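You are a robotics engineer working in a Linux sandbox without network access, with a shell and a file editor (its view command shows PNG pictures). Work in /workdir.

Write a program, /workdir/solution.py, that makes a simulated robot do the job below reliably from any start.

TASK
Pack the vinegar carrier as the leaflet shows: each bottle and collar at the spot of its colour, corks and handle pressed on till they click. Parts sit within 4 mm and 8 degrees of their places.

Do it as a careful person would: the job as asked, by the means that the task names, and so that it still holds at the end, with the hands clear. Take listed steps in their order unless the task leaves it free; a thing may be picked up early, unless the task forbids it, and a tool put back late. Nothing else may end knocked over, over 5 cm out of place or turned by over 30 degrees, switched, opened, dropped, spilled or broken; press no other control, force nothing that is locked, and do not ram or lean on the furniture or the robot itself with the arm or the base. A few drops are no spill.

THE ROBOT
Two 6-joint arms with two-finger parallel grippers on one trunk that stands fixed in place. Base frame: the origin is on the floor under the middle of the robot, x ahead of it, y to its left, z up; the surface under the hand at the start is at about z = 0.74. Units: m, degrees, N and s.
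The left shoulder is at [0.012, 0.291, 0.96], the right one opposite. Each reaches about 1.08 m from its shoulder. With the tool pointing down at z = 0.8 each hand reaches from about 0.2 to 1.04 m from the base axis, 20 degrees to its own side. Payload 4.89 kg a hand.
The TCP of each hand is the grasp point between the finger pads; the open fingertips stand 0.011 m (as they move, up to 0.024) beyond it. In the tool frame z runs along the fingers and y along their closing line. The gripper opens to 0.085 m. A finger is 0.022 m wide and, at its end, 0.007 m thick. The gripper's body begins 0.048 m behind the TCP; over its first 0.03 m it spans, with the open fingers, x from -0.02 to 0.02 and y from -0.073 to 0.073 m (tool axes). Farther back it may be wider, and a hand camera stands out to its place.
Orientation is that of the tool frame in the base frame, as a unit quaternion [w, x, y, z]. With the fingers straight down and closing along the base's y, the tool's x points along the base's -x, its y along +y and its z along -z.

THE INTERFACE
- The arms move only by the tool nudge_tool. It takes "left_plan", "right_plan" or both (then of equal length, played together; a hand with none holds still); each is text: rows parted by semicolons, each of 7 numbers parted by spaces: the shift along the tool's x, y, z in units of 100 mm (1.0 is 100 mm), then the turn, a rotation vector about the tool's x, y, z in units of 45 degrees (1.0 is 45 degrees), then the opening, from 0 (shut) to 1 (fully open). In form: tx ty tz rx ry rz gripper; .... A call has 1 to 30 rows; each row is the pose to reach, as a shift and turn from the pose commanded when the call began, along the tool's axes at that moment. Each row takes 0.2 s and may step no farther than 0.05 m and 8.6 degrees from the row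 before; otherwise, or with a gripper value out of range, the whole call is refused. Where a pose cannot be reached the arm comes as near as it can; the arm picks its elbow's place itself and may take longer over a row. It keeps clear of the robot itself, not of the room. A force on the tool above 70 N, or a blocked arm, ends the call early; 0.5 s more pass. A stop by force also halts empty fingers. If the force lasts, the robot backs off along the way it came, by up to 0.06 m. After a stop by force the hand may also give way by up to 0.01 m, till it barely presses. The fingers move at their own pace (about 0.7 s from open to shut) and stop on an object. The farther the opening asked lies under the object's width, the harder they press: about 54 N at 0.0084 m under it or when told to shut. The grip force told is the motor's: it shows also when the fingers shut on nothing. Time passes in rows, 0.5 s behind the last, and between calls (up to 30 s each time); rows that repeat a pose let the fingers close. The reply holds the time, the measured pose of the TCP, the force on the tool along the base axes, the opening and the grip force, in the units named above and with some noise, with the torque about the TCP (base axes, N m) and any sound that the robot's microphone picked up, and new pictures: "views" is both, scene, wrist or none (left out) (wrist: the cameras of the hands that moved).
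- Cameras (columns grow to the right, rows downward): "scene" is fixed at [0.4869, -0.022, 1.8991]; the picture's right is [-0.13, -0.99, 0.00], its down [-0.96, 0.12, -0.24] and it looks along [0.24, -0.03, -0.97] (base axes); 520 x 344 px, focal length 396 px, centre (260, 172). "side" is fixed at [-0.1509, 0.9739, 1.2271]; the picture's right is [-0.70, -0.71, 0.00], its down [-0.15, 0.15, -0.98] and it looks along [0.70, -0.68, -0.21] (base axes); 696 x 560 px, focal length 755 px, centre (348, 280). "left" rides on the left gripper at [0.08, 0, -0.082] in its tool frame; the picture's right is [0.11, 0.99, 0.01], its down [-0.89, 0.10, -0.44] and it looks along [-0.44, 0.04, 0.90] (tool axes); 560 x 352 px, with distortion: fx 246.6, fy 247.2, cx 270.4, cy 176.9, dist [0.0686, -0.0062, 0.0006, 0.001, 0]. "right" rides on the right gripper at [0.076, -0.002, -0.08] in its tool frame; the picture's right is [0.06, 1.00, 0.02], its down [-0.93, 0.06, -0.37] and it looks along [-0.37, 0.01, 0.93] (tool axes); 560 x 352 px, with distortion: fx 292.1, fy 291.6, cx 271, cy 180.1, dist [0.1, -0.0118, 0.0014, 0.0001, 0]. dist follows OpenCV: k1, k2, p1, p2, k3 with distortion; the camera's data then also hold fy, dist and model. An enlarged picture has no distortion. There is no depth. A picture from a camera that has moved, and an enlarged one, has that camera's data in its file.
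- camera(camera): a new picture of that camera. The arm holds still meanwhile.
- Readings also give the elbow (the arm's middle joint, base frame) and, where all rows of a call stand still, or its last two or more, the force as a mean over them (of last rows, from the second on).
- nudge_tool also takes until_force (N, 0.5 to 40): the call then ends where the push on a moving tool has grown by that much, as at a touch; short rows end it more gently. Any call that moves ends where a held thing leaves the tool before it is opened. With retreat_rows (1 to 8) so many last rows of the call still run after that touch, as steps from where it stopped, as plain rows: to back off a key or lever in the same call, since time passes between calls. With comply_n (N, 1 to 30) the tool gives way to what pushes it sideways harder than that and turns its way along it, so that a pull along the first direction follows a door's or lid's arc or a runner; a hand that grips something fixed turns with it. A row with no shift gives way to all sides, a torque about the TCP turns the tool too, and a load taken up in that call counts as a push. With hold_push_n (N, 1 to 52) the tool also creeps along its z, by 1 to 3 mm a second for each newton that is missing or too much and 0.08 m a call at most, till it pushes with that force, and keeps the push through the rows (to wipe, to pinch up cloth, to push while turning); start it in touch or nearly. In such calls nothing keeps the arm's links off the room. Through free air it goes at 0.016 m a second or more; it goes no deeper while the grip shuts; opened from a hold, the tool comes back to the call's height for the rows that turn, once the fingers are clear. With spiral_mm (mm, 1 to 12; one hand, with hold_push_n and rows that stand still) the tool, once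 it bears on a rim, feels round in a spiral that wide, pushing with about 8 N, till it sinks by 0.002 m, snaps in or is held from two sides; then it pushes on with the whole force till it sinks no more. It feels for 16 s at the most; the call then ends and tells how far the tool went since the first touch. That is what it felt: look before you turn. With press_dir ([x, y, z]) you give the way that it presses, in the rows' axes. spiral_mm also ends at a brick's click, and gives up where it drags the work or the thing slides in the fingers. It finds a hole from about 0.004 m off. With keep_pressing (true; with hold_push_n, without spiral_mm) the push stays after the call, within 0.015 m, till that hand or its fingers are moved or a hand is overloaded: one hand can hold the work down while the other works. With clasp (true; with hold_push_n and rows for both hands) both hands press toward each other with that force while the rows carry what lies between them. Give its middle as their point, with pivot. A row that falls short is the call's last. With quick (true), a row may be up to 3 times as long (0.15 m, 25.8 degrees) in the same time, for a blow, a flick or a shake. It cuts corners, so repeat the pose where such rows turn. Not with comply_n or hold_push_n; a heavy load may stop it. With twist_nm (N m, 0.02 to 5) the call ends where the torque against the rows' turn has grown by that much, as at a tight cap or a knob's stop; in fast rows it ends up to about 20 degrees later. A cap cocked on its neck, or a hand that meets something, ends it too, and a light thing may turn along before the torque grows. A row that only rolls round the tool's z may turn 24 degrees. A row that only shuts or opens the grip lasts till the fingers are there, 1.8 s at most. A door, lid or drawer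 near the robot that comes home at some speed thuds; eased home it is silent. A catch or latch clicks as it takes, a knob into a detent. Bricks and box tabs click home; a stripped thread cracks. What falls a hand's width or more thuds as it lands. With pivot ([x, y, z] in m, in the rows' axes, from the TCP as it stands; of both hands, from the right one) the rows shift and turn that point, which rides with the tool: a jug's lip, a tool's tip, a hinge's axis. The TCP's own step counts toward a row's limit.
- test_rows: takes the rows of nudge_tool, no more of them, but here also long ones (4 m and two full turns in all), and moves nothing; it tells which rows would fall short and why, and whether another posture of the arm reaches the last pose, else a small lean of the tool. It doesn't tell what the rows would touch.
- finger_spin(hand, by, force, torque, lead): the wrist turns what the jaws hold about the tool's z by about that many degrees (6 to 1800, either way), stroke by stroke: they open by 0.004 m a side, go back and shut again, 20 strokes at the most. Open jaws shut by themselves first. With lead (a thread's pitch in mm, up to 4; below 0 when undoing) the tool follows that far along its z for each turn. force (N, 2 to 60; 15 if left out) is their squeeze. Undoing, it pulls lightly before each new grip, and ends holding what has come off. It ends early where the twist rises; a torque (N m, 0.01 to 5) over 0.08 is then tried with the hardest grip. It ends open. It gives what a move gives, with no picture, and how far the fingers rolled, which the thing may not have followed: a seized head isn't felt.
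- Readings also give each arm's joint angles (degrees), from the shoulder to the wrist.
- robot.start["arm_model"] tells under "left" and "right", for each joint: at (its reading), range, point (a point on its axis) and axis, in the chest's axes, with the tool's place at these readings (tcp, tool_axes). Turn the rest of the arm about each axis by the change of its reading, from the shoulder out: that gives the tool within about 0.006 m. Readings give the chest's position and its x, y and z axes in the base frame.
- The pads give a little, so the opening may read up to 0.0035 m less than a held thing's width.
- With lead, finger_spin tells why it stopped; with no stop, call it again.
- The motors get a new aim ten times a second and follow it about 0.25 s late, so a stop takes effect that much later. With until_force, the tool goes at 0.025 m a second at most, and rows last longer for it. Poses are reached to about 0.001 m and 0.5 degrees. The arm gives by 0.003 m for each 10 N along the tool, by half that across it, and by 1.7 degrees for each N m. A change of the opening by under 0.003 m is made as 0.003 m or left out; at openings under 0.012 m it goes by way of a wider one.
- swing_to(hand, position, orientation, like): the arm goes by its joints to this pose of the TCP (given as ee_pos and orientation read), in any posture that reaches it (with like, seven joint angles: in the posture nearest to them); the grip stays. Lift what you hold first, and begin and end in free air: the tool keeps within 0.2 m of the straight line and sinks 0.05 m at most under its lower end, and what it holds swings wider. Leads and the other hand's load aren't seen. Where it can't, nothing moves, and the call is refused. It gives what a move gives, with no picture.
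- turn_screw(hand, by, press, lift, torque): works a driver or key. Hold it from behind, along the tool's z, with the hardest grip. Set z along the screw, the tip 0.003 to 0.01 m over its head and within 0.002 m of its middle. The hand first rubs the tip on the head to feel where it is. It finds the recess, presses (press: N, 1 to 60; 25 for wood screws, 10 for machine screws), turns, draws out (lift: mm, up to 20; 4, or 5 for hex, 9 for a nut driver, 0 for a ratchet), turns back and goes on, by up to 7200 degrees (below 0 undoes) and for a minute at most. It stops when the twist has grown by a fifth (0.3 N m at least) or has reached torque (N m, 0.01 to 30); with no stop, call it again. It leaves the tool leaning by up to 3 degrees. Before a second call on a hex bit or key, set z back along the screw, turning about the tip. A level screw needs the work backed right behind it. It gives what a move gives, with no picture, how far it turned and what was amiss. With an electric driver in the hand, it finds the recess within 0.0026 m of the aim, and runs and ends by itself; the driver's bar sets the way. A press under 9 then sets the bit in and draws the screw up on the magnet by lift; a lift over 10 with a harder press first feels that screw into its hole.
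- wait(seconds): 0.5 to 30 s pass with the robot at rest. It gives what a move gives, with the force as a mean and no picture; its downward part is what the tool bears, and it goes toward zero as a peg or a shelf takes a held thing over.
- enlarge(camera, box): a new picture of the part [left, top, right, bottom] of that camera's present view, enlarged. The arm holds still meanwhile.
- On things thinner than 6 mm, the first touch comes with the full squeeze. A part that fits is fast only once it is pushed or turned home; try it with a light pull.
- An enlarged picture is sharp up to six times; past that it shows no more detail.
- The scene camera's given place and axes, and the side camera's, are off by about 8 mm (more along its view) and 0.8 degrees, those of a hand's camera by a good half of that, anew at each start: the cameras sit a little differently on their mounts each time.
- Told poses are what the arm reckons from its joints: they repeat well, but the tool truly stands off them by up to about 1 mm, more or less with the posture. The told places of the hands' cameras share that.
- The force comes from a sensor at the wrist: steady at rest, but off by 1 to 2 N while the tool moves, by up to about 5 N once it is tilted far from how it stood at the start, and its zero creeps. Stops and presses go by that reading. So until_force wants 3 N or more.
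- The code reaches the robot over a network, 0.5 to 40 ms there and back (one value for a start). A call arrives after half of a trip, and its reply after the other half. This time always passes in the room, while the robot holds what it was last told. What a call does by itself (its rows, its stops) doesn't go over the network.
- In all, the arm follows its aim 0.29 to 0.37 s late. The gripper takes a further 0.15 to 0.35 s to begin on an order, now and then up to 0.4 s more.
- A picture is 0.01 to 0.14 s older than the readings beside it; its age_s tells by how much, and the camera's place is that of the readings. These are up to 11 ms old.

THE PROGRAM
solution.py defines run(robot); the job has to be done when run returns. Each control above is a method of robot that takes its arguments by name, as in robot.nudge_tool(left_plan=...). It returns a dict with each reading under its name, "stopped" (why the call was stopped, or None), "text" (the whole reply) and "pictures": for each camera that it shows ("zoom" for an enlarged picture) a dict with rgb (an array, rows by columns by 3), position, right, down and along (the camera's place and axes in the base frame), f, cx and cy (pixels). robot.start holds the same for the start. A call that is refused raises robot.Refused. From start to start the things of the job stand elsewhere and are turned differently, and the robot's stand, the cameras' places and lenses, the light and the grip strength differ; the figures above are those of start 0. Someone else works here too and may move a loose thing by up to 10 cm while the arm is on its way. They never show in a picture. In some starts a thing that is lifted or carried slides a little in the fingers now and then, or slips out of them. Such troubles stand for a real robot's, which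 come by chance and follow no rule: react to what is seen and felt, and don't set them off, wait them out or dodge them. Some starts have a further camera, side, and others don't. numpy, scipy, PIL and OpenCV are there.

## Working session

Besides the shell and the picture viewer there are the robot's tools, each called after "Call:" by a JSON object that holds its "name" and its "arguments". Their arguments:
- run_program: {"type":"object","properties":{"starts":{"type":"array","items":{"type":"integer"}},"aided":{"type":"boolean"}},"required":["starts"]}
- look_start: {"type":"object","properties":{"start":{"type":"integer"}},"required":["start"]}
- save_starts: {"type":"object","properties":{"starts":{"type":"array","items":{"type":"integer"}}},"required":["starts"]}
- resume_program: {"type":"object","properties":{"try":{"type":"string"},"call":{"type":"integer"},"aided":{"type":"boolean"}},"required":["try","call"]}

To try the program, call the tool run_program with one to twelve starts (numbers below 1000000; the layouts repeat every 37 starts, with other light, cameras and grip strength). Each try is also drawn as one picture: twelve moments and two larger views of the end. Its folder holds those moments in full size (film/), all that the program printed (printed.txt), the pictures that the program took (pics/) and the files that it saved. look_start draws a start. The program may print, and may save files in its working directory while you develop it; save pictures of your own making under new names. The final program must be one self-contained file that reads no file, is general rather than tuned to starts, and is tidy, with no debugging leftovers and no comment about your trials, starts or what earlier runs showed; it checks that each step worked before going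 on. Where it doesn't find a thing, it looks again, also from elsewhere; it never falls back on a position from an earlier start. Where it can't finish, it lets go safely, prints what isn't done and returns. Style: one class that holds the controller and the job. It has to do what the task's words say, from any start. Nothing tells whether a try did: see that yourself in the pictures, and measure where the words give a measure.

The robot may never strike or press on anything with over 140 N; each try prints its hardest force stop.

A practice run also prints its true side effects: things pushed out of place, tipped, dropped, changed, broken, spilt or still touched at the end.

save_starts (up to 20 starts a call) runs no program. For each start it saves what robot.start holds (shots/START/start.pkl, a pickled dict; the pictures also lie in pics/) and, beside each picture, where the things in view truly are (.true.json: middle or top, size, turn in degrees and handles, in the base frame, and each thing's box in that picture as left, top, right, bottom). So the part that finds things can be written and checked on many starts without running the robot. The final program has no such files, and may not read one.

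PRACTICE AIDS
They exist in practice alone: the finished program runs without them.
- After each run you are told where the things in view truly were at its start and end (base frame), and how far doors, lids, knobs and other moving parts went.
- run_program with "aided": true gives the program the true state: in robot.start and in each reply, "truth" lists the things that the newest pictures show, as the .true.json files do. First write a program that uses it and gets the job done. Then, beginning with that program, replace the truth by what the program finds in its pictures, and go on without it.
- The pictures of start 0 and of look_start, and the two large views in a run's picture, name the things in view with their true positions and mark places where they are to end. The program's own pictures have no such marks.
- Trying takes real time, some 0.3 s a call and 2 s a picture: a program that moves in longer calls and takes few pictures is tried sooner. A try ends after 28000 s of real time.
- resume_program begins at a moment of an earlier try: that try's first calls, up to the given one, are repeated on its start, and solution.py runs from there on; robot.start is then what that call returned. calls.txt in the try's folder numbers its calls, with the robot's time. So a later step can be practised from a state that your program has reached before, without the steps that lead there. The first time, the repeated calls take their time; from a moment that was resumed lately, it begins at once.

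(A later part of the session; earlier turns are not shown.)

```bash
cd /workdir && cat build.sh && wc -l src/*.py && cat src/d_arms.py
```

```text
#!/bin/sh
cd /workdir
cat src/*.py > final.py
if [ "$1" = final ]; then cp final.py solution.py; else cat final.py debug_tail.py > solution.py; fi
python3 -c "import solution"
  296 src/a_shapes.py
  231 src/b_vision.py
  162 src/c_find.py
  145 src/d_arms.py
  912 src/e_job.py
 1746 total


# ---------------------------------------------------------------- the arms

FULL_OPENING = 0.085
UPPER_ARM, FOREARM, WRIST_ASIDE, WRIST_AHEAD, HAND_LENGTH = 0.425, 0.392, 0.134, 0.1, 0.242
TRAVEL = 0.30       # height of the TCP over the table at which the hand clears everything
PAD = 0.011         # from a pad's middle to its sides and to the fingertip
PINCH = np.array([0, 0, 0.013])     # the middle of the pads, in the tool's frame
GIVE = 0.0003       # how far the arm yields to a newton along the tool
EASY_REACH = 0.85   # from an arm's foot, with the hand upright at that height


def tool_pose(place, heading):
    """The hand pointing down, with its camera looking toward the heading."""
    return pose_of(place, (0, 0, heading)) @ pose_of(turn=(0, 180, 0))


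def lean_of(tool):
    return 180 - tilt_of(tool)


def leaned(tool, way, angle):
    return turned_in_place(tool, angle * toward(way - 90))


def tip_reach(opening):
    """How far the fingertips stand beyond the TCP."""
    return np.interp(opening, (0.026, 0.047, 0.066, 0.085), (0.024, 0.0215, 0.0175, 0.011))


def lowest_tip(tool, width):
    """The height of the lowest corner of the fingertips, as they close on a width."""
    corners = grid((-PAD, PAD), (-width / 2 - 0.008, width / 2 + 0.008)) + (0, 0, tip_reach(width))
    return apply(tool, corners)[:, 2].min()


def grip_for(tool, thing):
    """The pose of a thing's own axes in the tool's frame, once the pads have squared and centred it."""
    grip = inverse(tool) @ thing.pose
    if thing.model.tipped:
        top = -tool[:3, 2] if thing.kind == "collar" or thing.model.round else thing.pose[:3, 0]
        yaw = heading_of(tool) + 180 * (toward(heading_of(tool)) @ top < 0)
        grip = inverse(tool) @ pose_of(thing.pose[:3, 3], (0, 0, yaw)) @ frame_of(thing.model, thing.scale)
    if thing.kind == "handle":
        grip = turned_about(grip, PINCH, wrapped(90 - bearing(grip[:3, 1]), 180) * np.array([0, 0, 1]))
    return grip if thing.kind == "carrier" else shifted(grip, (0, -grip[1, 3], 0))


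def told_pose(reply, name):
    pose = pose_of(reply[f"{name}_ee_pos"])
    pose[:3, :3] = Rotation.from_quat(np.roll(reply[f"{name}_orientation"], -1)).as_matrix()
    return pose


def arm_for(hand, tool):
    """The arm's posture for a pose of the TCP: where its joints are, and if it gets there."""
    wrist = apply(tool, (0, 0, -HAND_LENGTH))
    out = wrist - hand.foot
    swing = bearing(out) + hand.side * np.degrees(np.arcsin(min(1, WRIST_ASIDE / length(out[:2]))))
    across = toward(swing + 90)
    ahead = unit(np.cross(tool[:3, 2], across))
    knuckle = wrist - WRIST_AHEAD * ahead
    end = knuckle + hand.side * WRIST_ASIDE * across
    stretch, line = length(end - hand.foot), unit(end - hand.foot)
    along = min(UPPER_ARM, (stretch ** 2 + UPPER_ARM ** 2 - FOREARM ** 2) / (2 * stretch))
    elbow = hand.foot + along * line + np.sqrt(UPPER_ARM ** 2 - along ** 2) * np.cross(line, across)
    twist = bearing((-ahead @ tool[:3, 0], -ahead @ tool[:3, 1]))
    return SimpleNamespace(joints=(wrist, knuckle, end, elbow), swing=swing, twist=twist,
                           spare=UPPER_ARM + FOREARM - 0.008 - stretch)


def reaches(hand, tool):
    """Whether the arm gets to the pose, and to a little over it."""
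    arms = [arm_for(hand, shifted(tool, (0, 0, lift))) for lift in (0, 0.07)]
    return all(0 < arm.spare < 0.6 and abs(arm.twist) < 165 for arm in arms)


def lookout(hand, place, heading):
    """A pose for looking that the arm can take, as near as may be to the one asked for."""
    out = (place - hand.foot) * (1, 1, 0)
    tool = tool_pose(hand.foot + unit(out) * min(length(out), EASY_REACH + 0.05), heading)
    twist = arm_for(hand, tool).twist
    return turned_in_place(tool, (0, 0, np.clip(twist, -155, 155) - twist))


def within_reach(hand, tool):
    """The pose, leaned outward as little as it takes for the arm to get there."""
    way = bearing(tool[:3, 3] - hand.foot)
    for _ in range(25):
        if arm_for(hand, tool).spare > 0:
            break
        tool = leaned(tool, way, 1.5)
    return tool


def between(start, end, pace, spin=0.0):
    """Poses from one to the other, in steps that a row may take; `spin` tells which way round."""
    shift = end[:3, 3] - start[:3, 3]
    rest = turn_of(end @ inverse(turned_in_place(start, (0, 0, spin))))
    count = max(1, int(np.ceil(max(length(shift) / pace, (abs(spin) + length(rest)) / 8) - 0.02)))
    return [shifted(turned_in_place(turned_in_place(start, (0, 0, part * spin)), part * rest), part * shift)
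            for part in np.arange(1, count + 1) / count]


def rows_to(hand, start, end, pace):
    """A straight way for the TCP on which the wrist stays within its range."""
    before, after = arm_for(hand, start), arm_for(hand, end)
    rows = [start]
    for pose in between(start, end, pace, after.swing + after.twist - before.swing - before.twist):
        rows += between(rows[-1], within_reach(hand, pose), 0.048)
    return rows[1:]


def finger_bodies(opening):
    """The fingertips, the links behind them and the palm, in the tool's frame."""
    half, tip = opening / 2 / MM, tip_reach(opening) / MM
    finger = [(half + 0.5, tip), (half + 8, tip), (half + 14, tip - 38), (half + 0.5, tip - 38)]
    links = [(half + 2, tip - 35), (half + 26, tip - 38), (half + 34, tip - 48), (54 + 0.4 * half, -80), (8, -80)]
    bodies = [solid([(x, side * y, z) for x in (-depth, depth) for y, z in section])
              for depth, section in ((11.5, finger), (19, links)) for side in (-1, 1)]
    return bodies + [block((-18, 18), (-25, 25), (-100, -46))]


def arm_spheres(hand, tool, opening):
    """Centres and radii of spheres that cover the fingers, hand, camera, wrist and forearm."""
    half, tip = opening / 2 / MM, tip_reach(opening) / MM
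    spheres = [(*(hand.rig[:3, 3] / MM + (6, 0, -13)), 22), (55, 0, -110, 15)]
    spheres += [(0, 0, z, 41) for z in (-90, -120, -150, -180, -210)]
    for side in (-1, 1):
        spheres += [(x, side * (half + 4), tip - up, 5) for x in (-7, 7) for up in (5, 20)]
        spheres += [(x, side * (half + 7), tip - 45, 10) for x in (-10, 10)]
        spheres += [(0, side * (half + 21), tip - 50, 14), (0, side * (40 + 0.4 * half), -68, 19)]
        spheres += [(-41, side * 10, z, 16) for z in (-92, -110)]
    spheres = np.array(spheres) * MM
    joints = arm_for(hand, tool).joints
    links = np.vstack([np.linspace(a, b, count) for a, b, count in zip(joints, joints[1:], (3, 4, 9))])
    return np.vstack([apply(tool, spheres[:, :3]), links]), np.r_[spheres[:, 3], np.full(len(links), 0.05)]


def clearance(hand, tool, opening, obstacles):
    """The least gap between the arm and the obstacle points, on the way down to this pose too."""
    centres, radii = arm_spheres(hand, tool, opening)
    dx, dy, dz = (centres[:, None, k] - obstacles[:, k] for k in range(3))
    return float((np.sqrt((dx * dx + dy * dy + dz.clip(min=0) ** 2).min(1, initial=1)) - radii).min())
```

```bash
cd /workdir && cat src/e_job.py | head -420
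```

```text
# ---------------------------------------------------------------- the job

GRIP_ROOM = 0.016   # how much wider than a thing the fingers open
SAFE_GAP = 0.004    # how far the hand keeps from other things
MARGIN = 0.04       # how far the table is taken to reach beyond the middle of a thing on it
# How each kind goes in: the height over its place at which it meets a rim, the step
# of the search there, the force that ends the way down, and how far short of home that may be.
FITS = {"bottle": (WALL - FLOOR, 2.2 * MM, 5, 5 * MM), "collar": (BOTTLE_HEIGHT - COLLAR_SEAT, 1.1 * MM, 4, 15 * MM),
        "cork": (CORK_STEM, 1.3 * MM, 10, 6 * MM), "handle": (PEG_TOP - POST_TOP, 1.6 * MM, 10, 6 * MM)}


class Packer:
    """Drives the robot and does the job. A step that fails raises RuntimeError and is tried again."""

    def __init__(self, robot):
        self.robot, self.now = robot, robot.start
        self.troubles = (RuntimeError, robot.Refused)
        self.table = 0.74
        self.scene = self.make_camera("scene")
        self.hands = [self.make_hand("left", 1), self.make_hand("right", -1)]
        self.carrier, self.handle = make_thing("carrier"), make_thing("handle")
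        self.bottles, self.collars = ([make_thing(kind, colour) for colour in COLOURS]
                                      for kind in ("bottle", "collar"))
        self.corks = [make_thing("cork") for _ in COLOURS]
        for bottle, collar, cork in zip(self.bottles, self.collars, self.corks):
            bottle.base, collar.base, cork.base = self.carrier, bottle, bottle
        self.handle.base = self.carrier
        self.parts = [*self.bottles, *self.collars, *self.corks, self.handle]
        self.kit = [self.carrier, *self.bottles, self.handle, make_thing("rack"), *self.collars, *self.corks]
        self.things = [make_thing("leaflet"), *self.kit]
        self.front = self.order = None
        self.on_table = [hand.aim[:3, 3] + (MARGIN, 0, 0) for hand in self.hands]
        self.in_work = self.carrier

    def make_camera(self, name):
        return SimpleNamespace(name=name, lens=make_view(self.robot.start["pictures"][name]),
                               mount=np.eye(4), bias=np.zeros(3), calibrated=False)

    def make_hand(self, name, side):
        """`aim` is the commanded pose. Of a held thing, `grip` is its pose in the tool's frame and
        `seeming` how that last looked; `door` is the way out for a bottle between the posts."""
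        hand = self.make_camera(name)
        hand.side, hand.foot = side, np.array([0.06, 0.42 * side, 0.96])
        hand.aim, hand.opening = told_pose(self.now, name), FULL_OPENING
        hand.rig = inverse(hand.aim) @ hand.lens.pose
        hand.rest = tool_pose((0.32, 0.04 + 0.46 * side, 1.12), 0)
        hand.held = hand.width = hand.grip = hand.seeming = hand.door = None
        return hand

    # ------------------------------------------------------------ moving

    def tool(self, hand):
        return shifted(told_pose(self.now, hand.name), hand.bias)

    def reading(self, hand, name):
        return self.now[f"{hand.name}_{name}"]

    def play(self, hand, poses, **options):
        """One call of rows; tells whether it was stopped. The commanded pose is reckoned
        along and drawn toward the readings."""
        steps = [inverse(hand.aim) @ pose for pose in poses]
        rows = [[*(step[:3, 3] * 10), *(turn_of(step) / 45), hand.opening / FULL_OPENING] for step in steps]
        plan = "; ".join(" ".join(f"{value:.5f}" for value in row) for row in rows)
        self.now = self.robot.nudge_tool(**{f"{hand.name}_plan": plan}, **options)
        self.in_work.clicked |= any(sound in str(self.now.get("heard")) for sound in ("snap", "click"))
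        aim, told, push = poses[-1], self.tool(hand), self.reading(hand, "wrist_force")[2]
        if push > 10:
            told = shifted(told, (0, 0, -GIVE * push))
        if self.now["stopped"] or "hold_push_n" in options:
            aim = at_height(aim, told[2, 3])
        shift, turn = told[:3, 3] - aim[:3, 3], turn_of(told @ inverse(aim))
        gain = 1 if length(shift) > 0.005 or length(turn) > 2 else 0.25
        hand.aim = shifted(turned_in_place(aim, gain * turn), gain * shift)
        return bool(self.now["stopped"])

    def move(self, hand, *goals, pace=0.04, **options):
        """Moves straight through the goals; tells whether it was stopped on the way."""
        poses = []
        for goal in goals:
            poses += rows_to(hand, poses[-1] if poses else hand.aim, goal, pace)
        while poses:
            far_round = any(length(turn_of(inverse(hand.aim) @ pose)) > 170 for pose in poses[20:30])
            count = 20 if far_round else 30
            if self.play(hand, poses[:count], **options):
                return True
            poses = poses[count:]
        return False

    def go(self, hand, *goals, **options):
        """Moves through what should be free air."""
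        if self.move(hand, *goals, **options) or length(self.reading(hand, "wrist_force")) > 25:
            raise RuntimeError(self.now["stopped"] or "the hand has met something")

    def descend(self, hand, tool, thing):
        """Goes down toward a thing's level; close to tall things, slowly and ready to stop."""
        if clearance(hand, tool, 0.05, self.obstacles(thing, above=0.04)) > 0.025:
            self.go(hand, tool)
        else:
            self.go(hand, tool, pace=0.01, until_force=8)

    def lower(self, hand, z, force, pace=0.004):
        """Goes down to a height or to a touch; tells how far over that height it ends."""
        self.move(hand, at_height(hand.aim, z), pace=pace, until_force=force)
        return self.tool(hand)[2, 3] - z

    def rise(self, hand, height=TRAVEL):
        if hand.aim[2, 3] < self.table + height - 0.01:
            self.go(hand, at_height(hand.aim, self.table + height))

    def park(self, hand):
        if apart(hand.aim, hand.rest) > 0.02:
            self.rise(hand)
            self.go(hand, hand.rest)

    def hover(self, hand, tool, height=TRAVEL):
        """Brings the hand over a pose, clear of everything, with the other one out of the way."""
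        for other in self.hands:
            if other is not hand:
                self.park(other)
        self.rise(hand, height)
        self.go(hand, at_height(tool, self.table + height))

    def set_fingers(self, hand, opening):
        hand.opening = float(np.clip(opening, 0, FULL_OPENING))
        self.play(hand, [hand.aim] * 3)

    # ------------------------------------------------------------ what stands where

    def bodies(self, thing=None):
        """The bodies of all things whose places are known, but for this one."""
        return bodies_of(other for other in self.things
                         if other is not thing and (self.carrier if other.seated else other).known)

    def obstacles(self, thing=None, above=-1.0, missing=True):
        """Points on all things but this one. Missing things may count where they were last seen."""
        others = [other for other in self.things
                  if other is not thing and other.pose is not None and (missing or other.known)]
        points = np.vstack([apply(other.pose, other.model.points * other.scale) for other in others] + [[(9, 9, 9)]])
        return points[points[:, 2] > self.table + above]

    def room(self, points, thing=None, above=-1.0):
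        """Level distance from each point to the nearest thing but this one."""
        return cKDTree(self.obstacles(thing, above)[:, :2]).query(points[..., :2])[0]

    def over_table(self, points):
        """The table is known to lie between the things on it and the places where it was felt."""
        known = np.array(self.on_table + [thing.pose[:3, 3] for thing in self.things if thing.known])
        sides = ConvexHull(known[:, :2]).equations
        return (points[..., :2] @ sides[:, :2].T + sides[:, 2]).max(-1) < MARGIN

    def put(self, thing, pose):
        """Notes a thing's pose; what sits on it goes along."""
        for part in self.parts:
            if part.seated and part.base is thing:
                self.put(part, pose @ inverse(thing.pose) @ part.pose)
        thing.pose, thing.known = pose, True

    def place_of(self, part):
        """The pose in which a part is to end, with the carrier's axes."""
        if part.kind == "bottle":
            seat = ((self.order.index(part.colour) - 1) * CELL_PITCH, 0, FLOOR)
        else:
            seat = (0, 0, {"collar": COLLAR_SEAT, "cork": BOTTLE_HEIGHT - CORK_STEM, "handle": POST_TOP}[part.kind])
        return pose_of(apply(part.base.pose, np.array(seat) * part.scale), (0, 0, heading_of(self.carrier.pose)))

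    # ------------------------------------------------------------ looking

    def look(self, camera, points=None):
        """A view from the camera, enlarged around the points if there are any."""
        pose, blinds = shifted(camera.lens.pose, camera.bias), []
        if camera is not self.scene:
            pose = self.tool(camera) @ camera.rig @ camera.mount
            blinds = placed(finger_bodies(self.reading(camera, "opening")), self.tool(camera))
            if camera.held:
                camera.held.pose = self.tool(camera) @ camera.grip
        if points is None:
            picture = self.robot.camera(camera=camera.name)["pictures"][camera.name]
        else:
            size = camera.lens.size
            pixels = project(camera.lens, points, pose).clip(0, size)
            half = size / 2 * np.clip(((np.ptp(pixels, axis=0) + 16) / size).max(), 0.2, 0.98)
            middle = ((pixels.min(0) + pixels.max(0)) / 2).clip(half, size - half)
            box = [int(round(value)) for value in (*(middle - half), *(middle + half))]
            picture = self.robot.enlarge(camera=camera.name, box=box)["pictures"]["zoom"]
        return make_view(picture, camera.mount, camera.bias, blinds)

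    def look_at(self, camera, thing, pose, doubt):
        """An enlarged view of the thing; of a packed bottle, only its neck."""
        corners = thing.model.corners
        if thing.kind == "bottle" and thing.done:
            corners = corners[corners[:, 2] > 0.1]
        corners = apply(pose, corners * thing.scale)
        return self.look(camera, np.vstack([corners + offset for offset in disc(doubt, doubt)]))

    def measure(self, camera, thing, doubt, guess=None):
        """Finds the thing within `doubt` of where it is thought to be; tells whether it is there.
        If the doubt is great, so is that about which side it lies on."""
        guess = thing.pose if guess is None else guess
        unsized = thing.pose is None and thing.kind in ("leaflet", "carrier")
        scales = np.arange(0.92, 1.09, 0.02) if unsized else [thing.scale]
        models = ways_to_lie(thing) if doubt > 0.01 else [thing.model]
        view, bodies = self.look_at(camera, thing, guess, doubt), self.bodies(thing)
        result = identify(view, models, scales, guess, doubt, bodies, rough=not camera.calibrated)
        pose, least = result.pose, 0.5
        if camera is self.scene:
            pose, least = as_told(view, result), 0.42
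        elif camera.calibrated:
            least = 0.38 if apart(pose, guess) < 0.002 and thing is not self.handle else 0.55
            if thing.kind in LOOKALIKES and pose[2, 3] < self.table + 0.01 and result.support < 0.75:
                least = max(least, identify(view, [LOOKALIKES[thing.kind]], scales, pose, 0.012, bodies).support)
            if thing is self.carrier and thing.known and apart(pose, guess) < 0.0035:
                pose = shifted(pose, 0.6 * (guess - pose)[:3, 3])
        if result.support < least or result.weakest < 0.7 * least or result.share < 0.2:
            return False
        thing.model, thing.labelled = result.model, thing.labelled and apart(pose, guess) < 0.005
        self.put(thing, pose)
        for other in self.kit if thing is self.carrier else [thing]:
            other.scale = result.scale
        return True

    def spot(self, camera, view=None):
        """Looks all over one picture for the things whose places aren't known."""
        view = view or self.look(camera)
        for thing in self.things:
            if thing.known or thing.seated:
                continue
            for guess in sightings(view, thing, self.table, self.bodies())[:3]:
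                if guess.merit > 0.3 and self.confirm(camera, thing, guess):
                    break
        green, yellow = self.bottles[1:]
        if all(bottle.known and not bottle.tried for bottle in (green, yellow)) and green.warmth > yellow.warmth:
            green.pose, green.warmth, yellow.pose, yellow.warmth = yellow.pose, yellow.warmth, green.pose, green.warmth
            green.labelled = yellow.labelled = False

    def confirm(self, camera, thing, guess):
        pose = guess.pose
        if thing is self.carrier and self.order and abs(wrapped(heading_of(pose) - heading_of(thing.pose))) > 90:
            pose = turned_in_place(pose, (0, 0, 180))
        thing.model, thing.warmth, thing.labelled = guess.model, guess.warmth, False
        return self.measure(camera, thing, max(0.015, thing.model.radius / 10), pose)

    def review(self, hand):
        """Checks in one picture that the things under the hand stand where they are thought to."""
        view = self.look(hand)
        for thing in self.things:
            if not thing.known or thing.seated or thing is hand.held or apart(thing.pose, hand.aim) > 0.25:
                continue
            bodies = self.bodies(thing)
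            if visible_edges(view, thing.model, thing.pose, thing.scale, bodies).share < 0.6:
                continue
            _, pose = search(view, thing.model, swung(thing.model, thing.pose, 2), thing.scale,
                             disc(0.016, 0.002), 0.002, bodies)[0]
            result = fit([view], thing.model, pose, thing.scale, (5, 5, 0, 0, 0, 0, 0), bodies)
            if result.weakest < 0.45 or apart(result.pose, thing.pose) > 0.003:
                thing.known = self.measure(hand, thing, 0.025)
        if any(thing.pose is not None and not thing.known for thing in self.things):
            self.spot(hand, view)

    def find(self, thing):
        """Looks for a missing thing: from the scene camera, then from the hands all over the table.
        Tells whether its place is known."""
        if thing.known:
            return True
        for hand in self.hands:
            self.park(hand)
        self.spot(self.scene)
        if thing.kind in LOOKALIKES and (not thing.known or thing.misses % 3 == 2):
            for other in self.collars + self.corks:     # from afar, one may have been taken for another
                other.known = other.seated
        near = next((other.pose[:3, 3] for other in (thing, self.carrier) if other.pose is not None), (0.7, 0, 0))
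        places = sorted(grid((0.55, 0.8), (-0.35, -0.1, 0.15, 0.4)), key=lambda place: length((place - near)[:2]))
        for place, turn in [(near, 0), (near, 120), (near, -120)] + [(place, 0) for place in places]:
            if not thing.known:
                hand = self.nearest_hand(place)
                self.hover(hand, lookout(hand, place, bearing(place - hand.foot) + turn), TRAVEL + 0.05)
                self.spot(hand)
        return thing.known

    def need(self, *things):
        for thing in things:
            if not self.find(thing):
                thing.misses += 1
                raise RuntimeError(f"the {thing.name} is not to be seen")

    def nearest_hand(self, place):
        return min(self.hands, key=lambda hand: length((place - hand.foot)[:2]))

    def stations(self, hand, thing):
        """Poses from which the hand's camera shows the thing from several sides, the best first."""
        def sight(tool):
            view, tool = copy(hand.lens), within_reach(hand, at_height(tool, self.table + TRAVEL))
            view.pose, view.blinds = tool @ hand.rig, placed(finger_bodies(hand.opening), tool)
            return min(0.8, visible_edges(view, thing.model, thing.pose, thing.scale, self.bodies(thing)).share)

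        place = thing.pose[:3, 3]
        headings = bearing(place - hand.foot) + np.array([0, 72, 144, -72, -144])
        return sorted((lookout(hand, place - 0.06 * toward(heading), heading) for heading in headings),
                      key=sight, reverse=True)

    def examine(self, thing, label=False):
        """Measures a loose thing from over it and checks what stands around it.
        With `label`, goes round a bottle until its label shows."""
        self.need(thing)
        hand = self.nearest_hand(thing.pose[:3, 3])
        hand.opening = width_of(thing) + GRIP_ROOM
        for tool in self.stations(hand, thing):
            self.hover(hand, tool)
            thing.known = self.measure(hand, thing, 0.025)
            self.review(hand)
            if thing.known and (not label or thing.model.tipped or thing.labelled or self.read_label(hand, thing)):
                break
        if not thing.known:
            thing.misses += 1
            raise RuntimeError(f"the {thing.name} is not where it was")

    def read_label(self, hand, bottle):
        way = label_bearing(self.look_at(hand, bottle, bottle.pose, 0.003), bottle, self.bodies(bottle))
        if way is not None:
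            bottle.pose, bottle.labelled = pose_of(bottle.pose[:3, 3], (0, 0, way)), True
        return bottle.labelled

    # ------------------------------------------------------------ getting ready

    def feel_table(self, hand):
        """Touches the table where the whole arm has room, until a height has come out twice."""
        places = grid(np.arange(0.49, 0.8, 0.03), np.arange(-0.33, 0.34, 0.03))
        tools = [tool_pose(place + (0, 0, self.table + tip_reach(0)), 0) for place in places]
        tall = self.obstacles(above=0.04)
        gaps = [clearance(hand, tool, 0, tall) if reaches(hand, tool) else -1 for tool in tools]
        costs = length(places - (0, 0.1 * hand.side, 0)) - 30 * np.minimum(self.room(places), gaps).clip(max=0.05)
        heights = [self.table for other in self.hands if other.calibrated]
        hand.opening = 0.0
        for _ in range(5):
            place, tool = places[costs.argmin()], tools[costs.argmin()]
            costs += (0.15 - length(places - place)).clip(min=0)
            self.hover(hand, tool)
            self.descend(hand, shifted(tool, (0, 0, 0.04)), None)
            self.lower(hand, tool[2, 3] - 0.024, 4, pace=0.0025)
            stop, height = self.now["stopped"], self.tool(hand)[2, 3] - tip_reach(0)
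            self.rise(hand)
            if stop and "blocked" not in stop:
                self.on_table.append(place + (MARGIN, 0, 0))
                if any(abs(height - other) < 0.002 for other in heights):
                    return height
                heights.append(height)
        raise RuntimeError("the table was not felt")

    def calibrate(self, hand):
        """Measures the table's height, the camera's mount, the kit's size and the carrier's pose."""
        first = not any(other.calibrated for other in self.hands)
        rise = np.array([0, 0, self.feel_table(hand) - self.table])
        if first:
            self.shift_scene(rise)
        else:
            hand.bias, hand.aim = hand.bias - rise, shifted(hand.aim, -rise)
        hand.opening = FULL_OPENING
        carrier, views = self.carrier, []
        self.hover(hand, lookout(hand, carrier.pose[:3, 3], bearing(carrier.pose[:3, 3] - hand.foot)))
        seen = carrier.pose
        if not self.measure(hand, carrier, 0.04):
            carrier.known = False
            raise RuntimeError("the carrier is not where it was seen")
        yaw, stations = heading_of(carrier.pose), []
        for turn, ahead, aside, height in ((90, -0.08, 0, 0), (-90, -0.08, 0, 0), (0, 0.02, 0.06, 0.06),
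                                           (180, 0.02, 0.06, 0.02)):
            place = carrier.pose[:3, 3] + ahead * toward(yaw + turn) + aside * toward(yaw + turn + 90)
            stations.append((lookout(hand, place, yaw + turn), TRAVEL + height))
        for tool, height in sorted(stations, key=lambda station: arm_for(hand, station[0]).twist):
            self.hover(hand, tool, height)
            views.append(self.look_at(hand, carrier, carrier.pose, 0.015))
        result = fit(views, carrier.model, carrier.pose, carrier.scale, (10, 10, 0, 0, 0, 3, 3 if first else 0.05),
                     self.bodies(carrier), (12, 10, 8, 6, 4, 3, 2, 1.5, 1.2, 1, 0.8), loose_mount=True)
        if result.support < 0.6:
            raise RuntimeError("the views of the carrier do not agree")
        if first:
            self.shift_scene(result.pose[:3, 3] - seen[:3, 3])
        hand.mount, hand.calibrated, carrier.pose = hand.mount @ result.mount, True, result.pose
        for thing in self.kit:
            thing.scale = result.scale
        self.read_spots(views)

    def shift_scene(self, shift):
        """Corrects the scene camera, and all that it has seen, by what a hand has measured."""
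        self.table += shift[2]
        self.scene.bias = self.scene.bias + shift
        for thing in self.things:
            if thing.pose is not None:
                thing.pose = shifted(thing.pose, shift)

    def read_spots(self, views):
        for view in views:
            votes = spot_votes(view, self.carrier, self.bodies(self.carrier))
            ranked = sorted(votes, key=votes.get, reverse=True)
            if ranked and votes[ranked[0]] > max(0.5, votes[ranked[1]] + 0.15):
                self.front, self.order = ranked[0]

    def seek_spots(self):
        """Looks at the carrier's walls from further places until the spots are read."""
        middle, yaw = self.carrier.pose[:3, 3], heading_of(self.carrier.pose)
        for turn in (90, -90, 55, -55, 125, -125):
            if self.order:
                return
            place = middle - 0.14 * toward(yaw + turn)
            hand = self.nearest_hand(place)
            self.hover(hand, lookout(hand, place, yaw + turn))
            if self.measure(hand, self.carrier, 0.01):
                self.read_spots([self.look_at(hand, self.carrier, self.carrier.pose, 0.005)])
        if not self.order:
            raise RuntimeError("the coloured spots could not be read")

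    def prepare(self):
        """Finds all things, measures the cameras, and gets the carrier within reach of both hands."""
        carrier = self.carrier
        self.need(carrier)
        first = self.nearest_hand(carrier.pose[:3, 3])
        if not first.calibrated:
            self.calibrate(first)
        self.need(*self.parts)
```

```bash
cd /workdir && sed -n 420,912p src/e_job.py
```

```text
        self.need(*self.parts)
        self.on_table += [part.pose[:3, 3] for part in self.parts]
        near = self.shared(apply(carrier.pose, grid((-CELL_PITCH, CELL_PITCH), (0,)))).all()
        if not near and carrier.moves < 3 and next(self.free_places(carrier, carrier.model), None) is not None:
            self.examine(carrier)
            self.bring_near(carrier)
            self.examine(carrier)
        for hand in self.hands:
            if not hand.calibrated:
                self.calibrate(hand)
        self.seek_spots()

    # ------------------------------------------------------------ planning

    def grasps(self, hand, thing, lean, deliver):
        """Poses of the TCP that grip the thing where it is. On a thing that has tipped over,
        the hand leans so that it can stand it up. A far handle may be fetched by its edges."""
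        yaw, width = heading_of(thing.pose), width_of(thing)
        if thing.kind == "carrier":
            options = [(end * POST_AT, yaw + turn) for end in (-1, 1) for turn in (-90, 90)]
        elif thing.kind == "handle":
            along = POST_AT - hand.rig[0, 3] + 0.008    # one hole is then under the camera
            options = [(-along, yaw), (along, yaw + 180)] * (lean <= 20 or not deliver)
            options += [] if deliver else product((-0.07, 0.07), (yaw, yaw + 180))
        else:
            options = [(0, yaw + turn) for turn in range(0, 360, 5 if thing.model.round else 180)]
        for along, heading in options:
            pinch = apply(own_pose(thing), np.array([along, 0, thing.model.pad]) * thing.scale)
            ways = [heading + 180] + [heading] * (lean > 0)
            if thing.model.tipped and thing.kind != "collar" and not thing.model.round:
                ways = [yaw + 180]
            elif thing.kind == "handle" and not deliver and 0 < lean <= 20:
                ways.append(bearing(pinch - hand.foot))
            for way in ways:
                tool = leaned(tool_pose(pinch, heading), way, lean) @ pose_of((0, 0, PAD - tip_reach(width)))
                yield shifted(tool, (0, 0, max(0, self.table + 3 * MM - lowest_tip(tool, width))))

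    def delivery(self, hand, part, grip):
        """The pose of the TCP that puts the part in its place, with the fingers across the carrier
        and a label toward the spots; or None."""
        place, tools = self.place_of(part), []
        for turn in (0, 180):
            spin = turn - (heading_of(inverse(grip)) if part.model.round else 0)
            if part.labelled and abs(wrapped(spin - 90 * self.front)) > 3:
                continue
            tool = place @ pose_of(turn=(0, 0, spin)) @ inverse(grip)
            posts = self.obstacles(part, above=0.197 * part.scale)
            if reaches(hand, tool) and (lean_of(tool) < 4 or clearance(hand, tool, 0.045, posts) > SAFE_GAP):
                tools.append(tool)
        return min(tools, key=lambda tool: abs(arm_for(hand, tool).twist), default=None)

    def effort(self, hand, tool, width, obstacles, least=SAFE_GAP):
        """How awkward it is to have the open hand in this pose; infinite if it can't be there."""
        gap = clearance(hand, tool, width + GRIP_ROOM, obstacles) if reaches(hand, tool) else 0
        if gap < least or (tool @ hand.rig)[2, 3] < self.table + 0.035:
            return np.inf
        return abs(arm_for(hand, tool).twist) / 150 + apart(tool, hand.aim) + 0.02 / min(gap, 0.025)

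    def choose_grasp(self, thing, deliver, least=SAFE_GAP):
        """The hand and pose that grip the thing with most room and least lean; or None.
        Grips that were tried before come last."""
        obstacles, best = self.obstacles(thing, missing=False), (np.inf, None)
        leans = (48, 40, 53, 25, 10, 0, -15) if thing.model.tipped else (0, 5, 10, 15, 20, 26, 33, 40)
        for rank, lean in enumerate(leans):
            for hand in self.hands:
                for tool in self.grasps(hand, thing, lean, deliver) if hand.calibrated and best[0] > rank else ():
                    cost = rank + 20 * abs(tool[2, 1]) + self.effort(hand, tool, width_of(thing), obstacles, least)
                    cost += 5 * (thing.model.tipped and lean < 40)
                    cost += sum(length(turn_of(inverse(tool) @ tried)) < 20 for tried in thing.tried)
                    if cost < best[0] and not (deliver and self.delivery(hand, thing, grip_for(tool, thing)) is None):
                        best = (cost, (hand, tool))
        return best[1]

    def shared(self, points):
        """Whether both hands reach the points with ease."""
        return np.all([length((points - hand.foot)[..., :2]) < EASY_REACH for hand in self.hands], axis=0)

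    def free_places(self, thing, model):
        """Poses on the table where the thing has room and both hands reach it, the nearest first."""
        rim = grid(*(np.linspace(-half, half, int(half / 0.012) + 2) * thing.scale for half in model.half[:2]))
        work = grid((-CELL_PITCH, CELL_PITCH) if thing is self.carrier else (0,), (0,))
        offsets, options = disc(0.6, 0.015), []
        for turn in (0,) if model.round else range(0, 360, 30) if model.tipped else (0, -12, 12, -24, 24, -50, 50, 90):
            pose = pose_of((*thing.pose[:2, 3], self.table), (0, 0, heading_of(thing.pose) + turn))
            shifts = offsets[self.shared(apply(pose, work) + offsets[:, None] + (0.015, 0, 0)).all(1)]
            shifts = shifts[self.over_table(apply(pose, rim) + shifts[:, None]).all(1)]
            points = apply(pose, rim) + shifts[:, None]
            gaps = np.minimum(self.room(points, thing), self.room(points, thing, above=0.04) - 0.012).min(1)
            costs = length(shifts) + (0 if model.tipped else turn / 90) ** 2 + 100 * (0.07 - gaps).clip(min=0) ** 2
            options += [(cost, pose, shift) for cost, gap, shift in zip(costs, gaps, shifts) if gap > 0.012]
        for _, pose, shift in sorted(options, key=lambda option: option[0]):
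            place = shifted(pose, shift)
            swept = [apply(step, rim) for step in between(thing.pose, place, 0.015)] if thing is self.carrier else []
            if not swept or self.room(np.vstack(swept), thing, above=0.04).min() > 0.01:
                yield place

    def choose_rest(self, hand):
        """How and where to set the held thing down: upright if the grip allows it, else where the next
        grip can stand it up. Tells its model, its pose, and the pose of its own axes."""
        thing = hand.held
        obstacles = self.obstacles(thing)
        for next_lean, model in product((48, 0), ways_to_lie(thing)):
            frame = frame_of(model, thing.scale)
            if lean_of(frame @ inverse(hand.grip)) > 52:
                continue
            for place in islice(self.free_places(thing, model), 0, 1500, 7):
                poses = [turned_in_place(place, (0, 0, turn)) for turn in range(0, 360, 30 if model.round else 360)]
                efforts = [self.effort(hand, pose @ frame @ inverse(hand.grip), hand.width, obstacles)
                           for pose in poses]
                resting = copy(thing)
                resting.model, resting.pose = model, poses[np.argmin(efforts)]
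                next_efforts = (self.effort(other, tool, width_of(resting), obstacles) for other in self.hands
                                for tool in self.grasps(other, resting, next_lean * model.tipped, deliver=False))
                if min(efforts) < np.inf and any(effort < np.inf for effort in next_efforts):
                    return model, resting.pose, own_pose(resting)
        raise RuntimeError(f"there is no free place for the {thing.name}")

    def bottle_way(self, hand, end):
        """A corner by way of which the held bottle gets to a place around all tall things,
        the way's cost, and the least gap on it."""
        bottle = hand.held
        start, end = (hand.aim @ hand.grip)[:3, 3] * (1, 1, 0), end * (1, 1, 0)
        corners = (start + end) / 2 + disc(0.32, 0.02)
        ways = np.concatenate([np.linspace(start, corners, 25), np.linspace(corners, end, 25)])
        steps = length(np.diff(ways, axis=0))
        gaps = self.room(ways[1:], bottle, above=0.04) - BOTTLE_RADIUS * bottle.scale
        out = length((ways[1:] - hand.foot)[..., :2])
        limit = max(EASY_REACH, out[0].max())
        strain = 300 * ((out - limit).clip(min=0) + (0.35 - out).clip(min=0))
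        costs = (steps * (1 + 30 * np.exp(-gaps / 0.007) + strain)).sum(0)
        best = costs.argmin()
        return corners[best], costs[best], gaps[:, best].min()

    # ------------------------------------------------------------ taking and carrying

    def take(self, thing, hand, tool):
        """Brings the open fingers around the thing, with a last look from just over it, and grips it."""
        seen = thing.pose
        clear = seen[2, 3] + 2 * thing.model.half[2] * thing.scale - lowest_tip(tool, width_of(thing))
        thing.tried.append(tool)
        hand.opening = width_of(thing) + GRIP_ROOM
        self.hover(hand, tool)
        self.descend(hand, shifted(tool, (0, 0, clear + 0.025)), thing)
        if not self.measure(hand, thing, 0.008) or apart(seen, thing.pose) > 0.006:
            raise RuntimeError(f"the {thing.name} has moved")
        tool = thing.pose @ inverse(seen) @ tool
        self.go(hand, shifted(tool, (0, 0, clear + 0.006)), pace=0.015)
        if self.lower(hand, tool[2, 3], 6) > 0.002:
            raise RuntimeError(f"the fingers do not get around the {thing.name}")
        self.grip(hand, thing)

    def grip(self, hand, thing):
        """Shuts the fingers on the thing and measures how it sits in them.
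        A collar cracks easily, so the fingers close a little further each time until they feel it."""
        hand.width = width_of(thing)
        if thing.kind == "collar":
            for squeeze in np.arange(0, 3.7, 0.3) * MM:
                self.set_fingers(hand, hand.width + 0.0045)
                self.set_fingers(hand, hand.width - squeeze)
                if self.feels(hand):
                    break
        else:
            self.set_fingers(hand, 0)
        if not self.feels(hand) or self.reading(hand, "opening") > hand.width + 0.005:
            self.set_fingers(hand, hand.width + GRIP_ROOM)
            raise RuntimeError(f"the fingers missed the {thing.name}")
        tool = self.tool(hand)
        hand.held, hand.grip, thing.model = thing, grip_for(tool, thing), thing.upright
        view = self.look_at(hand, thing, tool @ hand.grip, 0.012)
        result = fit([view], thing.model, tool @ hand.grip, thing.scale, (1, 1, 0, 0, 0, 0, 1), self.bodies(thing))
        if result.support > 0.45:
            hand.grip = inverse(tool) @ result.pose
        hand.seeming = self.fit_held(hand, view, hand.grip)

    def feels(self, hand):
        return self.reading(hand, "opening") > hand.width - 0.006 and self.reading(hand, "grip_force") > 0.7

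    def holds(self, hand):
        """Whether the thing is still in the fingers. The light grip on a collar isn't always felt."""
        if self.feels(hand) or hand.held.kind != "collar":
            return self.feels(hand)
        view = self.look_at(hand, hand.held, self.tool(hand) @ hand.grip, 0.012)
        return self.find_held(hand, view).support > 0.6

    def fit_held(self, hand, view, grip):
        thing, tool = hand.held, self.tool(hand)
        result = fit([view], thing.model, tool @ grip, thing.scale, (2, 0.3, 0.3, 0.3, 3, 0, 0),
                     self.bodies(thing), axes=tool[:3, :3])
        result.grip = inverse(tool) @ result.pose
        return result

    def find_held(self, hand, view):
        """Fits the held thing as it sat last, and if that suits badly, as it may have slid."""
        thing, before = hand.held, hand.seeming
        result = self.fit_held(hand, view, before.grip)
        if result.support > before.support - 0.15 and result.weakest > before.weakest - 0.25:
            return result
        guesses = [shifted(turned_about(before.grip, PINCH, (0, pitch * 0.3 / thing.model.radius, 0)), (x, 0, z))
                   for pitch in (-1, 0, 1) for x in (-0.005, 0, 0.005) for z in (-0.005, 0, 0.006, 0.013)]
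        other = best_of([self.fit_held(hand, view, guess) for guess in guesses])
        return other if other.support > result.support + 0.08 else result

    def check_grip(self, hand):
        """Looks whether the held thing has slid in the fingers, and notes how it sits now.
        Tells whether that could be seen."""
        thing, before = hand.held, hand.seeming
        if not self.holds(hand):
            raise RuntimeError(f"the {thing.name} has left the fingers")
        result = self.find_held(hand, self.look_at(hand, thing, self.tool(hand) @ hand.grip, 0.012))
        if result.support < 0.35:
            return False
        if length(apply(result.grip - before.grip, thing.model.corners)).max() > 0.001 + thing.model.radius / 70:
            hand.grip, hand.seeming = result.grip @ inverse(before.grip) @ hand.grip, result
        return True

    def carry(self, hand, tool):
        """Carries the held thing to over a pose of the TCP, keeping it low where the way is free."""
        thing, start = hand.held, hand.aim
        points = apply(hand.grip, thing.model.points * thing.scale)
        hang = max(pose[2, 3] - apply(pose, points)[:, 2].min() for pose in (start, tool))
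        way, free = [start, tool], tilt_of(tool @ inverse(start)) < 30
        height = max(start[2, 3], self.table + hang + 0.05)
        if not free:
            way = [start]
        elif thing.kind == "bottle":
            corner, _, gap = self.bottle_way(hand, (tool @ hand.grip)[:3, 3])
            free = gap > 0.002
            way = [start, shifted(start, corner - (start @ hand.grip)[:3, 3]), tool] if free else [start]
        elif thing is not self.carrier:
            way, tall = [start], self.obstacles(thing, above=0.04)
            for pose in rows_to(hand, at_height(start, height), at_height(tool, height), 0.025):
                free = min(clearance(hand, pose, 0.05, tall), self.room(apply(pose, points), thing, 0.04).min()) > 0.05
                if not free:
                    break
                way.append(pose)
        self.go(hand, *[at_height(pose, height) for pose in way], pace=0.025)
        if not free:
            self.hover(hand, tool, max(TRAVEL, PEG_TOP * thing.scale + hang + 0.02))

    def release(self, hand):
        hand.held.pose = self.tool(hand) @ hand.grip
        hand.held = hand.door = None
        self.set_fingers(hand, hand.width + GRIP_ROOM)

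    def set_down(self, hand):
        """Sets the held thing down on a free place that both hands reach."""
        thing = hand.held
        thing.pose = self.tool(hand) @ hand.grip
        model, place, own = self.choose_rest(hand)
        self.carry(hand, own @ inverse(hand.grip))
        if thing is not self.carrier:
            self.check_grip(hand)
        tool = own @ inverse(hand.grip)
        self.descend(hand, shifted(tool, (0, 0, 0.04)), thing)
        if self.lower(hand, tool[2, 3] - 0.005, 8 if thing is self.carrier else 4) > 0.019:
            self.go(hand, shifted(tool, (0, 0, 0.05)))
            raise RuntimeError(f"something lies under the {thing.name}")
        self.release(hand)
        thing.model, thing.pose = model, place
        self.rise(hand)

    def bring_near(self, thing):
        """Stands the thing on a better place; if it is hemmed in, first a part that lies next to it."""
        thing.moves += 1
        beside = [part for part in self.parts if part is not thing and part.known and not part.seated
                  and gap_to(apply(thing.pose, (0, 0, 0.015)), bodies_of([part])) < 0.05]
        for chosen, least in [(other, SAFE_GAP) for other in (thing, *beside)] + [(thing, MM)]:
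            choice = self.choose_grasp(chosen, False, least)
            if choice:
                self.take(chosen, *choice)
                self.set_down(choice[0])
                return
        raise RuntimeError(f"no grip reaches the {thing.name}")

    def fetch(self, part):
        """Takes the part in a grip that gets it to its place; tells the hand. Where there is
        no such grip, the part is first stood on a better place."""
        for _ in range(4):
            label = part.kind == "bottle" and part.moves < 5
            self.examine(part, label)
            self.need(self.carrier)
            part.labelled &= label
            choice = not part.model.tipped and part.labelled == label and self.choose_grasp(part, deliver=True)
            if choice:
                self.take(part, *choice)
                return choice[0]
            self.bring_near(part)
        raise RuntimeError(f"no grip gets the {part.name} to its place")

    # ------------------------------------------------------------ packing

    def line_up(self, hand, offset):
        """The pose of the TCP that holds the part off its place by an offset in the carrier's axes."""
        tool = self.delivery(hand, hand.held, hand.grip)
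        if tool is None:
            raise RuntimeError(f"this grip does not get the {hand.held.name} to its place")
        return shifted(tool, self.carrier.pose[:3, :3] @ offset)

    def take_aim(self, hand):
        """Measures anew the held part and what it goes onto."""
        part = hand.held
        if not self.check_grip(hand):
            raise RuntimeError(f"the {part.name} sits askew in the fingers")
        if not self.measure(hand, part.base, 0.008) and not self.measure(hand, self.carrier, 0.02):
            self.carrier.known = False
            self.spot(hand)
            self.spot(self.scene)
            raise RuntimeError("the carrier is not where it was")

    def bring_bottle(self, hand, bottle):
        """Brings the bottle over its cell by way of a long wall, between the posts."""
        inward = -0.004 * (self.order.index(bottle.colour) - 1)
        over = (WALL - FLOOR) * bottle.scale + 0.014
        door = min((np.array([inward, side * 0.075 * bottle.scale, over]) for side in (-1, 1)),
                   key=lambda offset: self.bottle_way(hand, apply(self.place_of(bottle), offset))[1])
        self.carry(hand, self.line_up(hand, door))
        door[2] = max(over, hand.aim[2, 3] - self.line_up(hand, (0, 0, 0))[2, 3])
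        self.go(hand, self.line_up(hand, door))
        self.take_aim(hand)
        hand.door = self.line_up(hand, door + (0, 0, 0.03))
        self.go(hand, *[self.line_up(hand, offset) for offset in (door, door * (1, 0, 1), (inward, 0, over))],
                pace=0.015)

    def bring_to_neck(self, hand, part):
        """Brings a collar or a cork over its bottle's mouth."""
        self.carry(hand, self.line_up(hand, (0, 0, 0)))
        self.take_aim(hand)
        self.go(hand, self.line_up(hand, (0, 0, FITS[part.kind][0] * part.scale + 0.035)))
        self.take_aim(hand)

    def bring_handle(self, hand, handle):
        """Brings the handle over the pegs, after a look at them from beside it."""
        over = self.line_up(hand, (0, 0, 0))
        stations = [over @ pose_of((0.03, side * 0.1 * handle.scale, 0)) for side in (-1, 1)]
        self.carry(hand, min(stations, key=lambda tool: length((tool[:3, 3] - hand.foot)[:2])))
        self.rise(hand)
        self.take_aim(hand)
        self.go(hand, at_height(self.line_up(hand, (0, 0, 0)), hand.aim[2, 3]), pace=0.02)

    def insert(self, hand, part):
        """Feels for the spot at which the held part goes past the rim under it, and lowers it home."""
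        rim, step, force, slack = FITS[part.kind]
        rim *= part.scale
        for offset in disc(2 * step, step):
            over = self.line_up(hand, offset + (0, 0, rim + 0.004))
            if hand.aim[2, 3] < over[2, 3]:
                self.go(hand, at_height(hand.aim, over[2, 3] + 0.003))
            self.go(hand, over, pace=0.015)
            passed = self.lower(hand, over[2, 3] - 0.011, 4, pace=0.0012) < 0.002
            if not passed or part.kind == "collar":
                self.check_grip(hand)
            held = inverse(self.place_of(part)) @ self.tool(hand) @ hand.grip
            if passed and held[2, 3] < rim - 0.003 and tilt_of(held) < 10:
                home = self.tool(hand)[2, 3] - held[2, 3]
                if self.lower(hand, home - 0.003, force, pace=0.003) < slack + 0.003:
                    return
                break
        raise RuntimeError(f"the {part.name} does not go to its place")

    def in_place(self, part):
        """Looks, from several sides if need be, whether the part is at its place."""
        last, place = part.pose, self.place_of(part)
        hand = min(self.hands, key=lambda hand: apart(hand.aim, place))
        part.pose, part.model, part.labelled = place, part.upright, False
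        for tool in [hand.aim] * (apart(hand.aim, place) < 0.05) + self.stations(hand, part)[:3]:
            self.hover(hand, tool)
            if self.measure(hand, part, 0.005, place) and apart(part.pose, place) < 0.006:
                return True
        part.pose, part.known = last, False
        return False

    def centre(self, hand, bottle):
        """Lifts a bottle that stands off the middle of its cell, and sets it right."""
        self.measure(hand, self.carrier, 0.005)
        if apart(bottle.pose, self.place_of(bottle)) > 0.0028:
            tool = self.delivery(hand, bottle, hand.grip)
            self.take(bottle, hand, shifted(tool, (bottle.pose - self.place_of(bottle))[:3, 3]))
            self.go(hand, shifted(hand.aim, (0, 0, 0.004)))
            self.go(hand, self.line_up(hand, (0, 0, 0.004)))
            self.lower(hand, hand.aim[2, 3] - 0.008, 5, pace=0.002)
            self.release(hand)
            bottle.pose = self.place_of(bottle)

    def seat(self, part):
        """Gets the part into its place."""
        self.need(self.carrier)
        dropped_there = not part.known and apart(part.pose, self.place_of(part)) < 0.02
        if not (dropped_there and self.in_place(part)):
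            part.clicked = False
            hand = self.fetch(part)
            {"bottle": self.bring_bottle, "handle": self.bring_handle}.get(part.kind, self.bring_to_neck)(hand, part)
            self.insert(hand, part)
            self.release(hand)
            if not self.in_place(part):
                if self.find(part):
                    raise RuntimeError(f"the {part.name} has not stayed in its place")
                part.pose, part.model = self.place_of(part), part.upright
            elif part.kind == "bottle":
                self.centre(hand, part)
        part.seated = part.known = True
        within = inverse(self.carrier.pose) @ part.pose
        self.carrier.model.cargo = self.carrier.model.cargo + placed(part.model.solids,
                                                                     pose_of(within[:3, 3] / part.scale))

    def press(self, part):
        """Presses a cork or the handle with the shut fingertips until it clicks."""
        grip = inverse(tool_pose((0, 0, 2 * part.model.half[2] * part.scale + tip_reach(0)), 0))
        hands = [hand for hand in self.hands if self.delivery(hand, part, grip) is not None]
        if not hands:
            raise RuntimeError(f"the {part.name} is out of reach")
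        hand = min(hands, key=lambda hand: apart(hand.aim, part.pose))
        hand.opening = 0.0
        self.hover(hand, self.delivery(hand, part, grip))
        for along in (0,) if part.kind == "cork" else (0, -0.075, 0.075):
            over = self.delivery(hand, part, grip) @ pose_of((along * part.scale, 0, -0.012))
            self.go(hand, over)
            if not 0.003 < self.lower(hand, over[2, 3] - 0.02, 5) < 0.016:
                self.carrier.known = False
                raise RuntimeError(f"the {part.name} was not felt in its place")
            self.play(hand, [hand.aim] * 8, hold_push_n=52)
            if not part.clicked:
                self.move(hand, shifted(hand.aim, (0, 0, -10 * GIVE)), pace=0.001)
            self.go(hand, over)
            if part.clicked:
                return
        raise RuntimeError(f"the {part.name} did not click")

    def pack(self, part):
        self.in_work = part
        if not part.seated:
            self.seat(part)
        else:
            self.examine(self.carrier)
        if part.kind in ("cork", "handle") and not part.clicked:
            self.press(part)

    def recover(self):
        """After a failed step: notes a load that is lost, and sets down one that is still held."""
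        for hand in self.hands:
            if hand.held:
                self.set_fingers(hand, hand.opening)
                if self.holds(hand):
                    if hand.door is not None:
                        self.go(hand, at_height(hand.aim, hand.door[2, 3]), hand.door, pace=0.015)
                        hand.door = None
                    self.set_down(hand)
                else:
                    hand.held.known = False
                    self.release(hand)

    def persist(self, step, *arguments):
        """Tries a step several times; tells whether it has worked."""
        for _ in range(6):
            try:
                self.recover()
                step(*arguments)
                return True
            except self.troubles as trouble:
                print(f"Setback: {trouble}")
        return False

    def pack_all(self, parts):
        """Packs the parts of one step of the leaflet; one that gives trouble gets a second turn."""
        for part in parts * 2:
            part.done = part.done or self.persist(self.pack, part)
        return all(part.done for part in parts)

    def let_go(self):
        """Sets down what is held, at worst on what lies under it, and draws the hands back."""
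        with suppress(*self.troubles):
            self.recover()
        for hand in self.hands:
            with suppress(*self.troubles):
                if hand.held:
                    self.lower(hand, self.table, 5)
                    self.release(hand)
                self.park(hand)

    def run(self):
        try:
            if self.persist(self.prepare):
                bottles = sorted(self.bottles, key=lambda bottle: apart(bottle.pose, self.carrier.pose))
                for parts in (bottles, self.collars, self.corks, [self.handle]):
                    if not self.pack_all(parts):
                        break
        finally:
            self.let_go()
            left = [part.name for part in self.parts if not part.done]
            print(f"Not done: {', '.join(left)}." if left else "The carrier is packed.")


def run(robot):
    Packer(robot).run()
```

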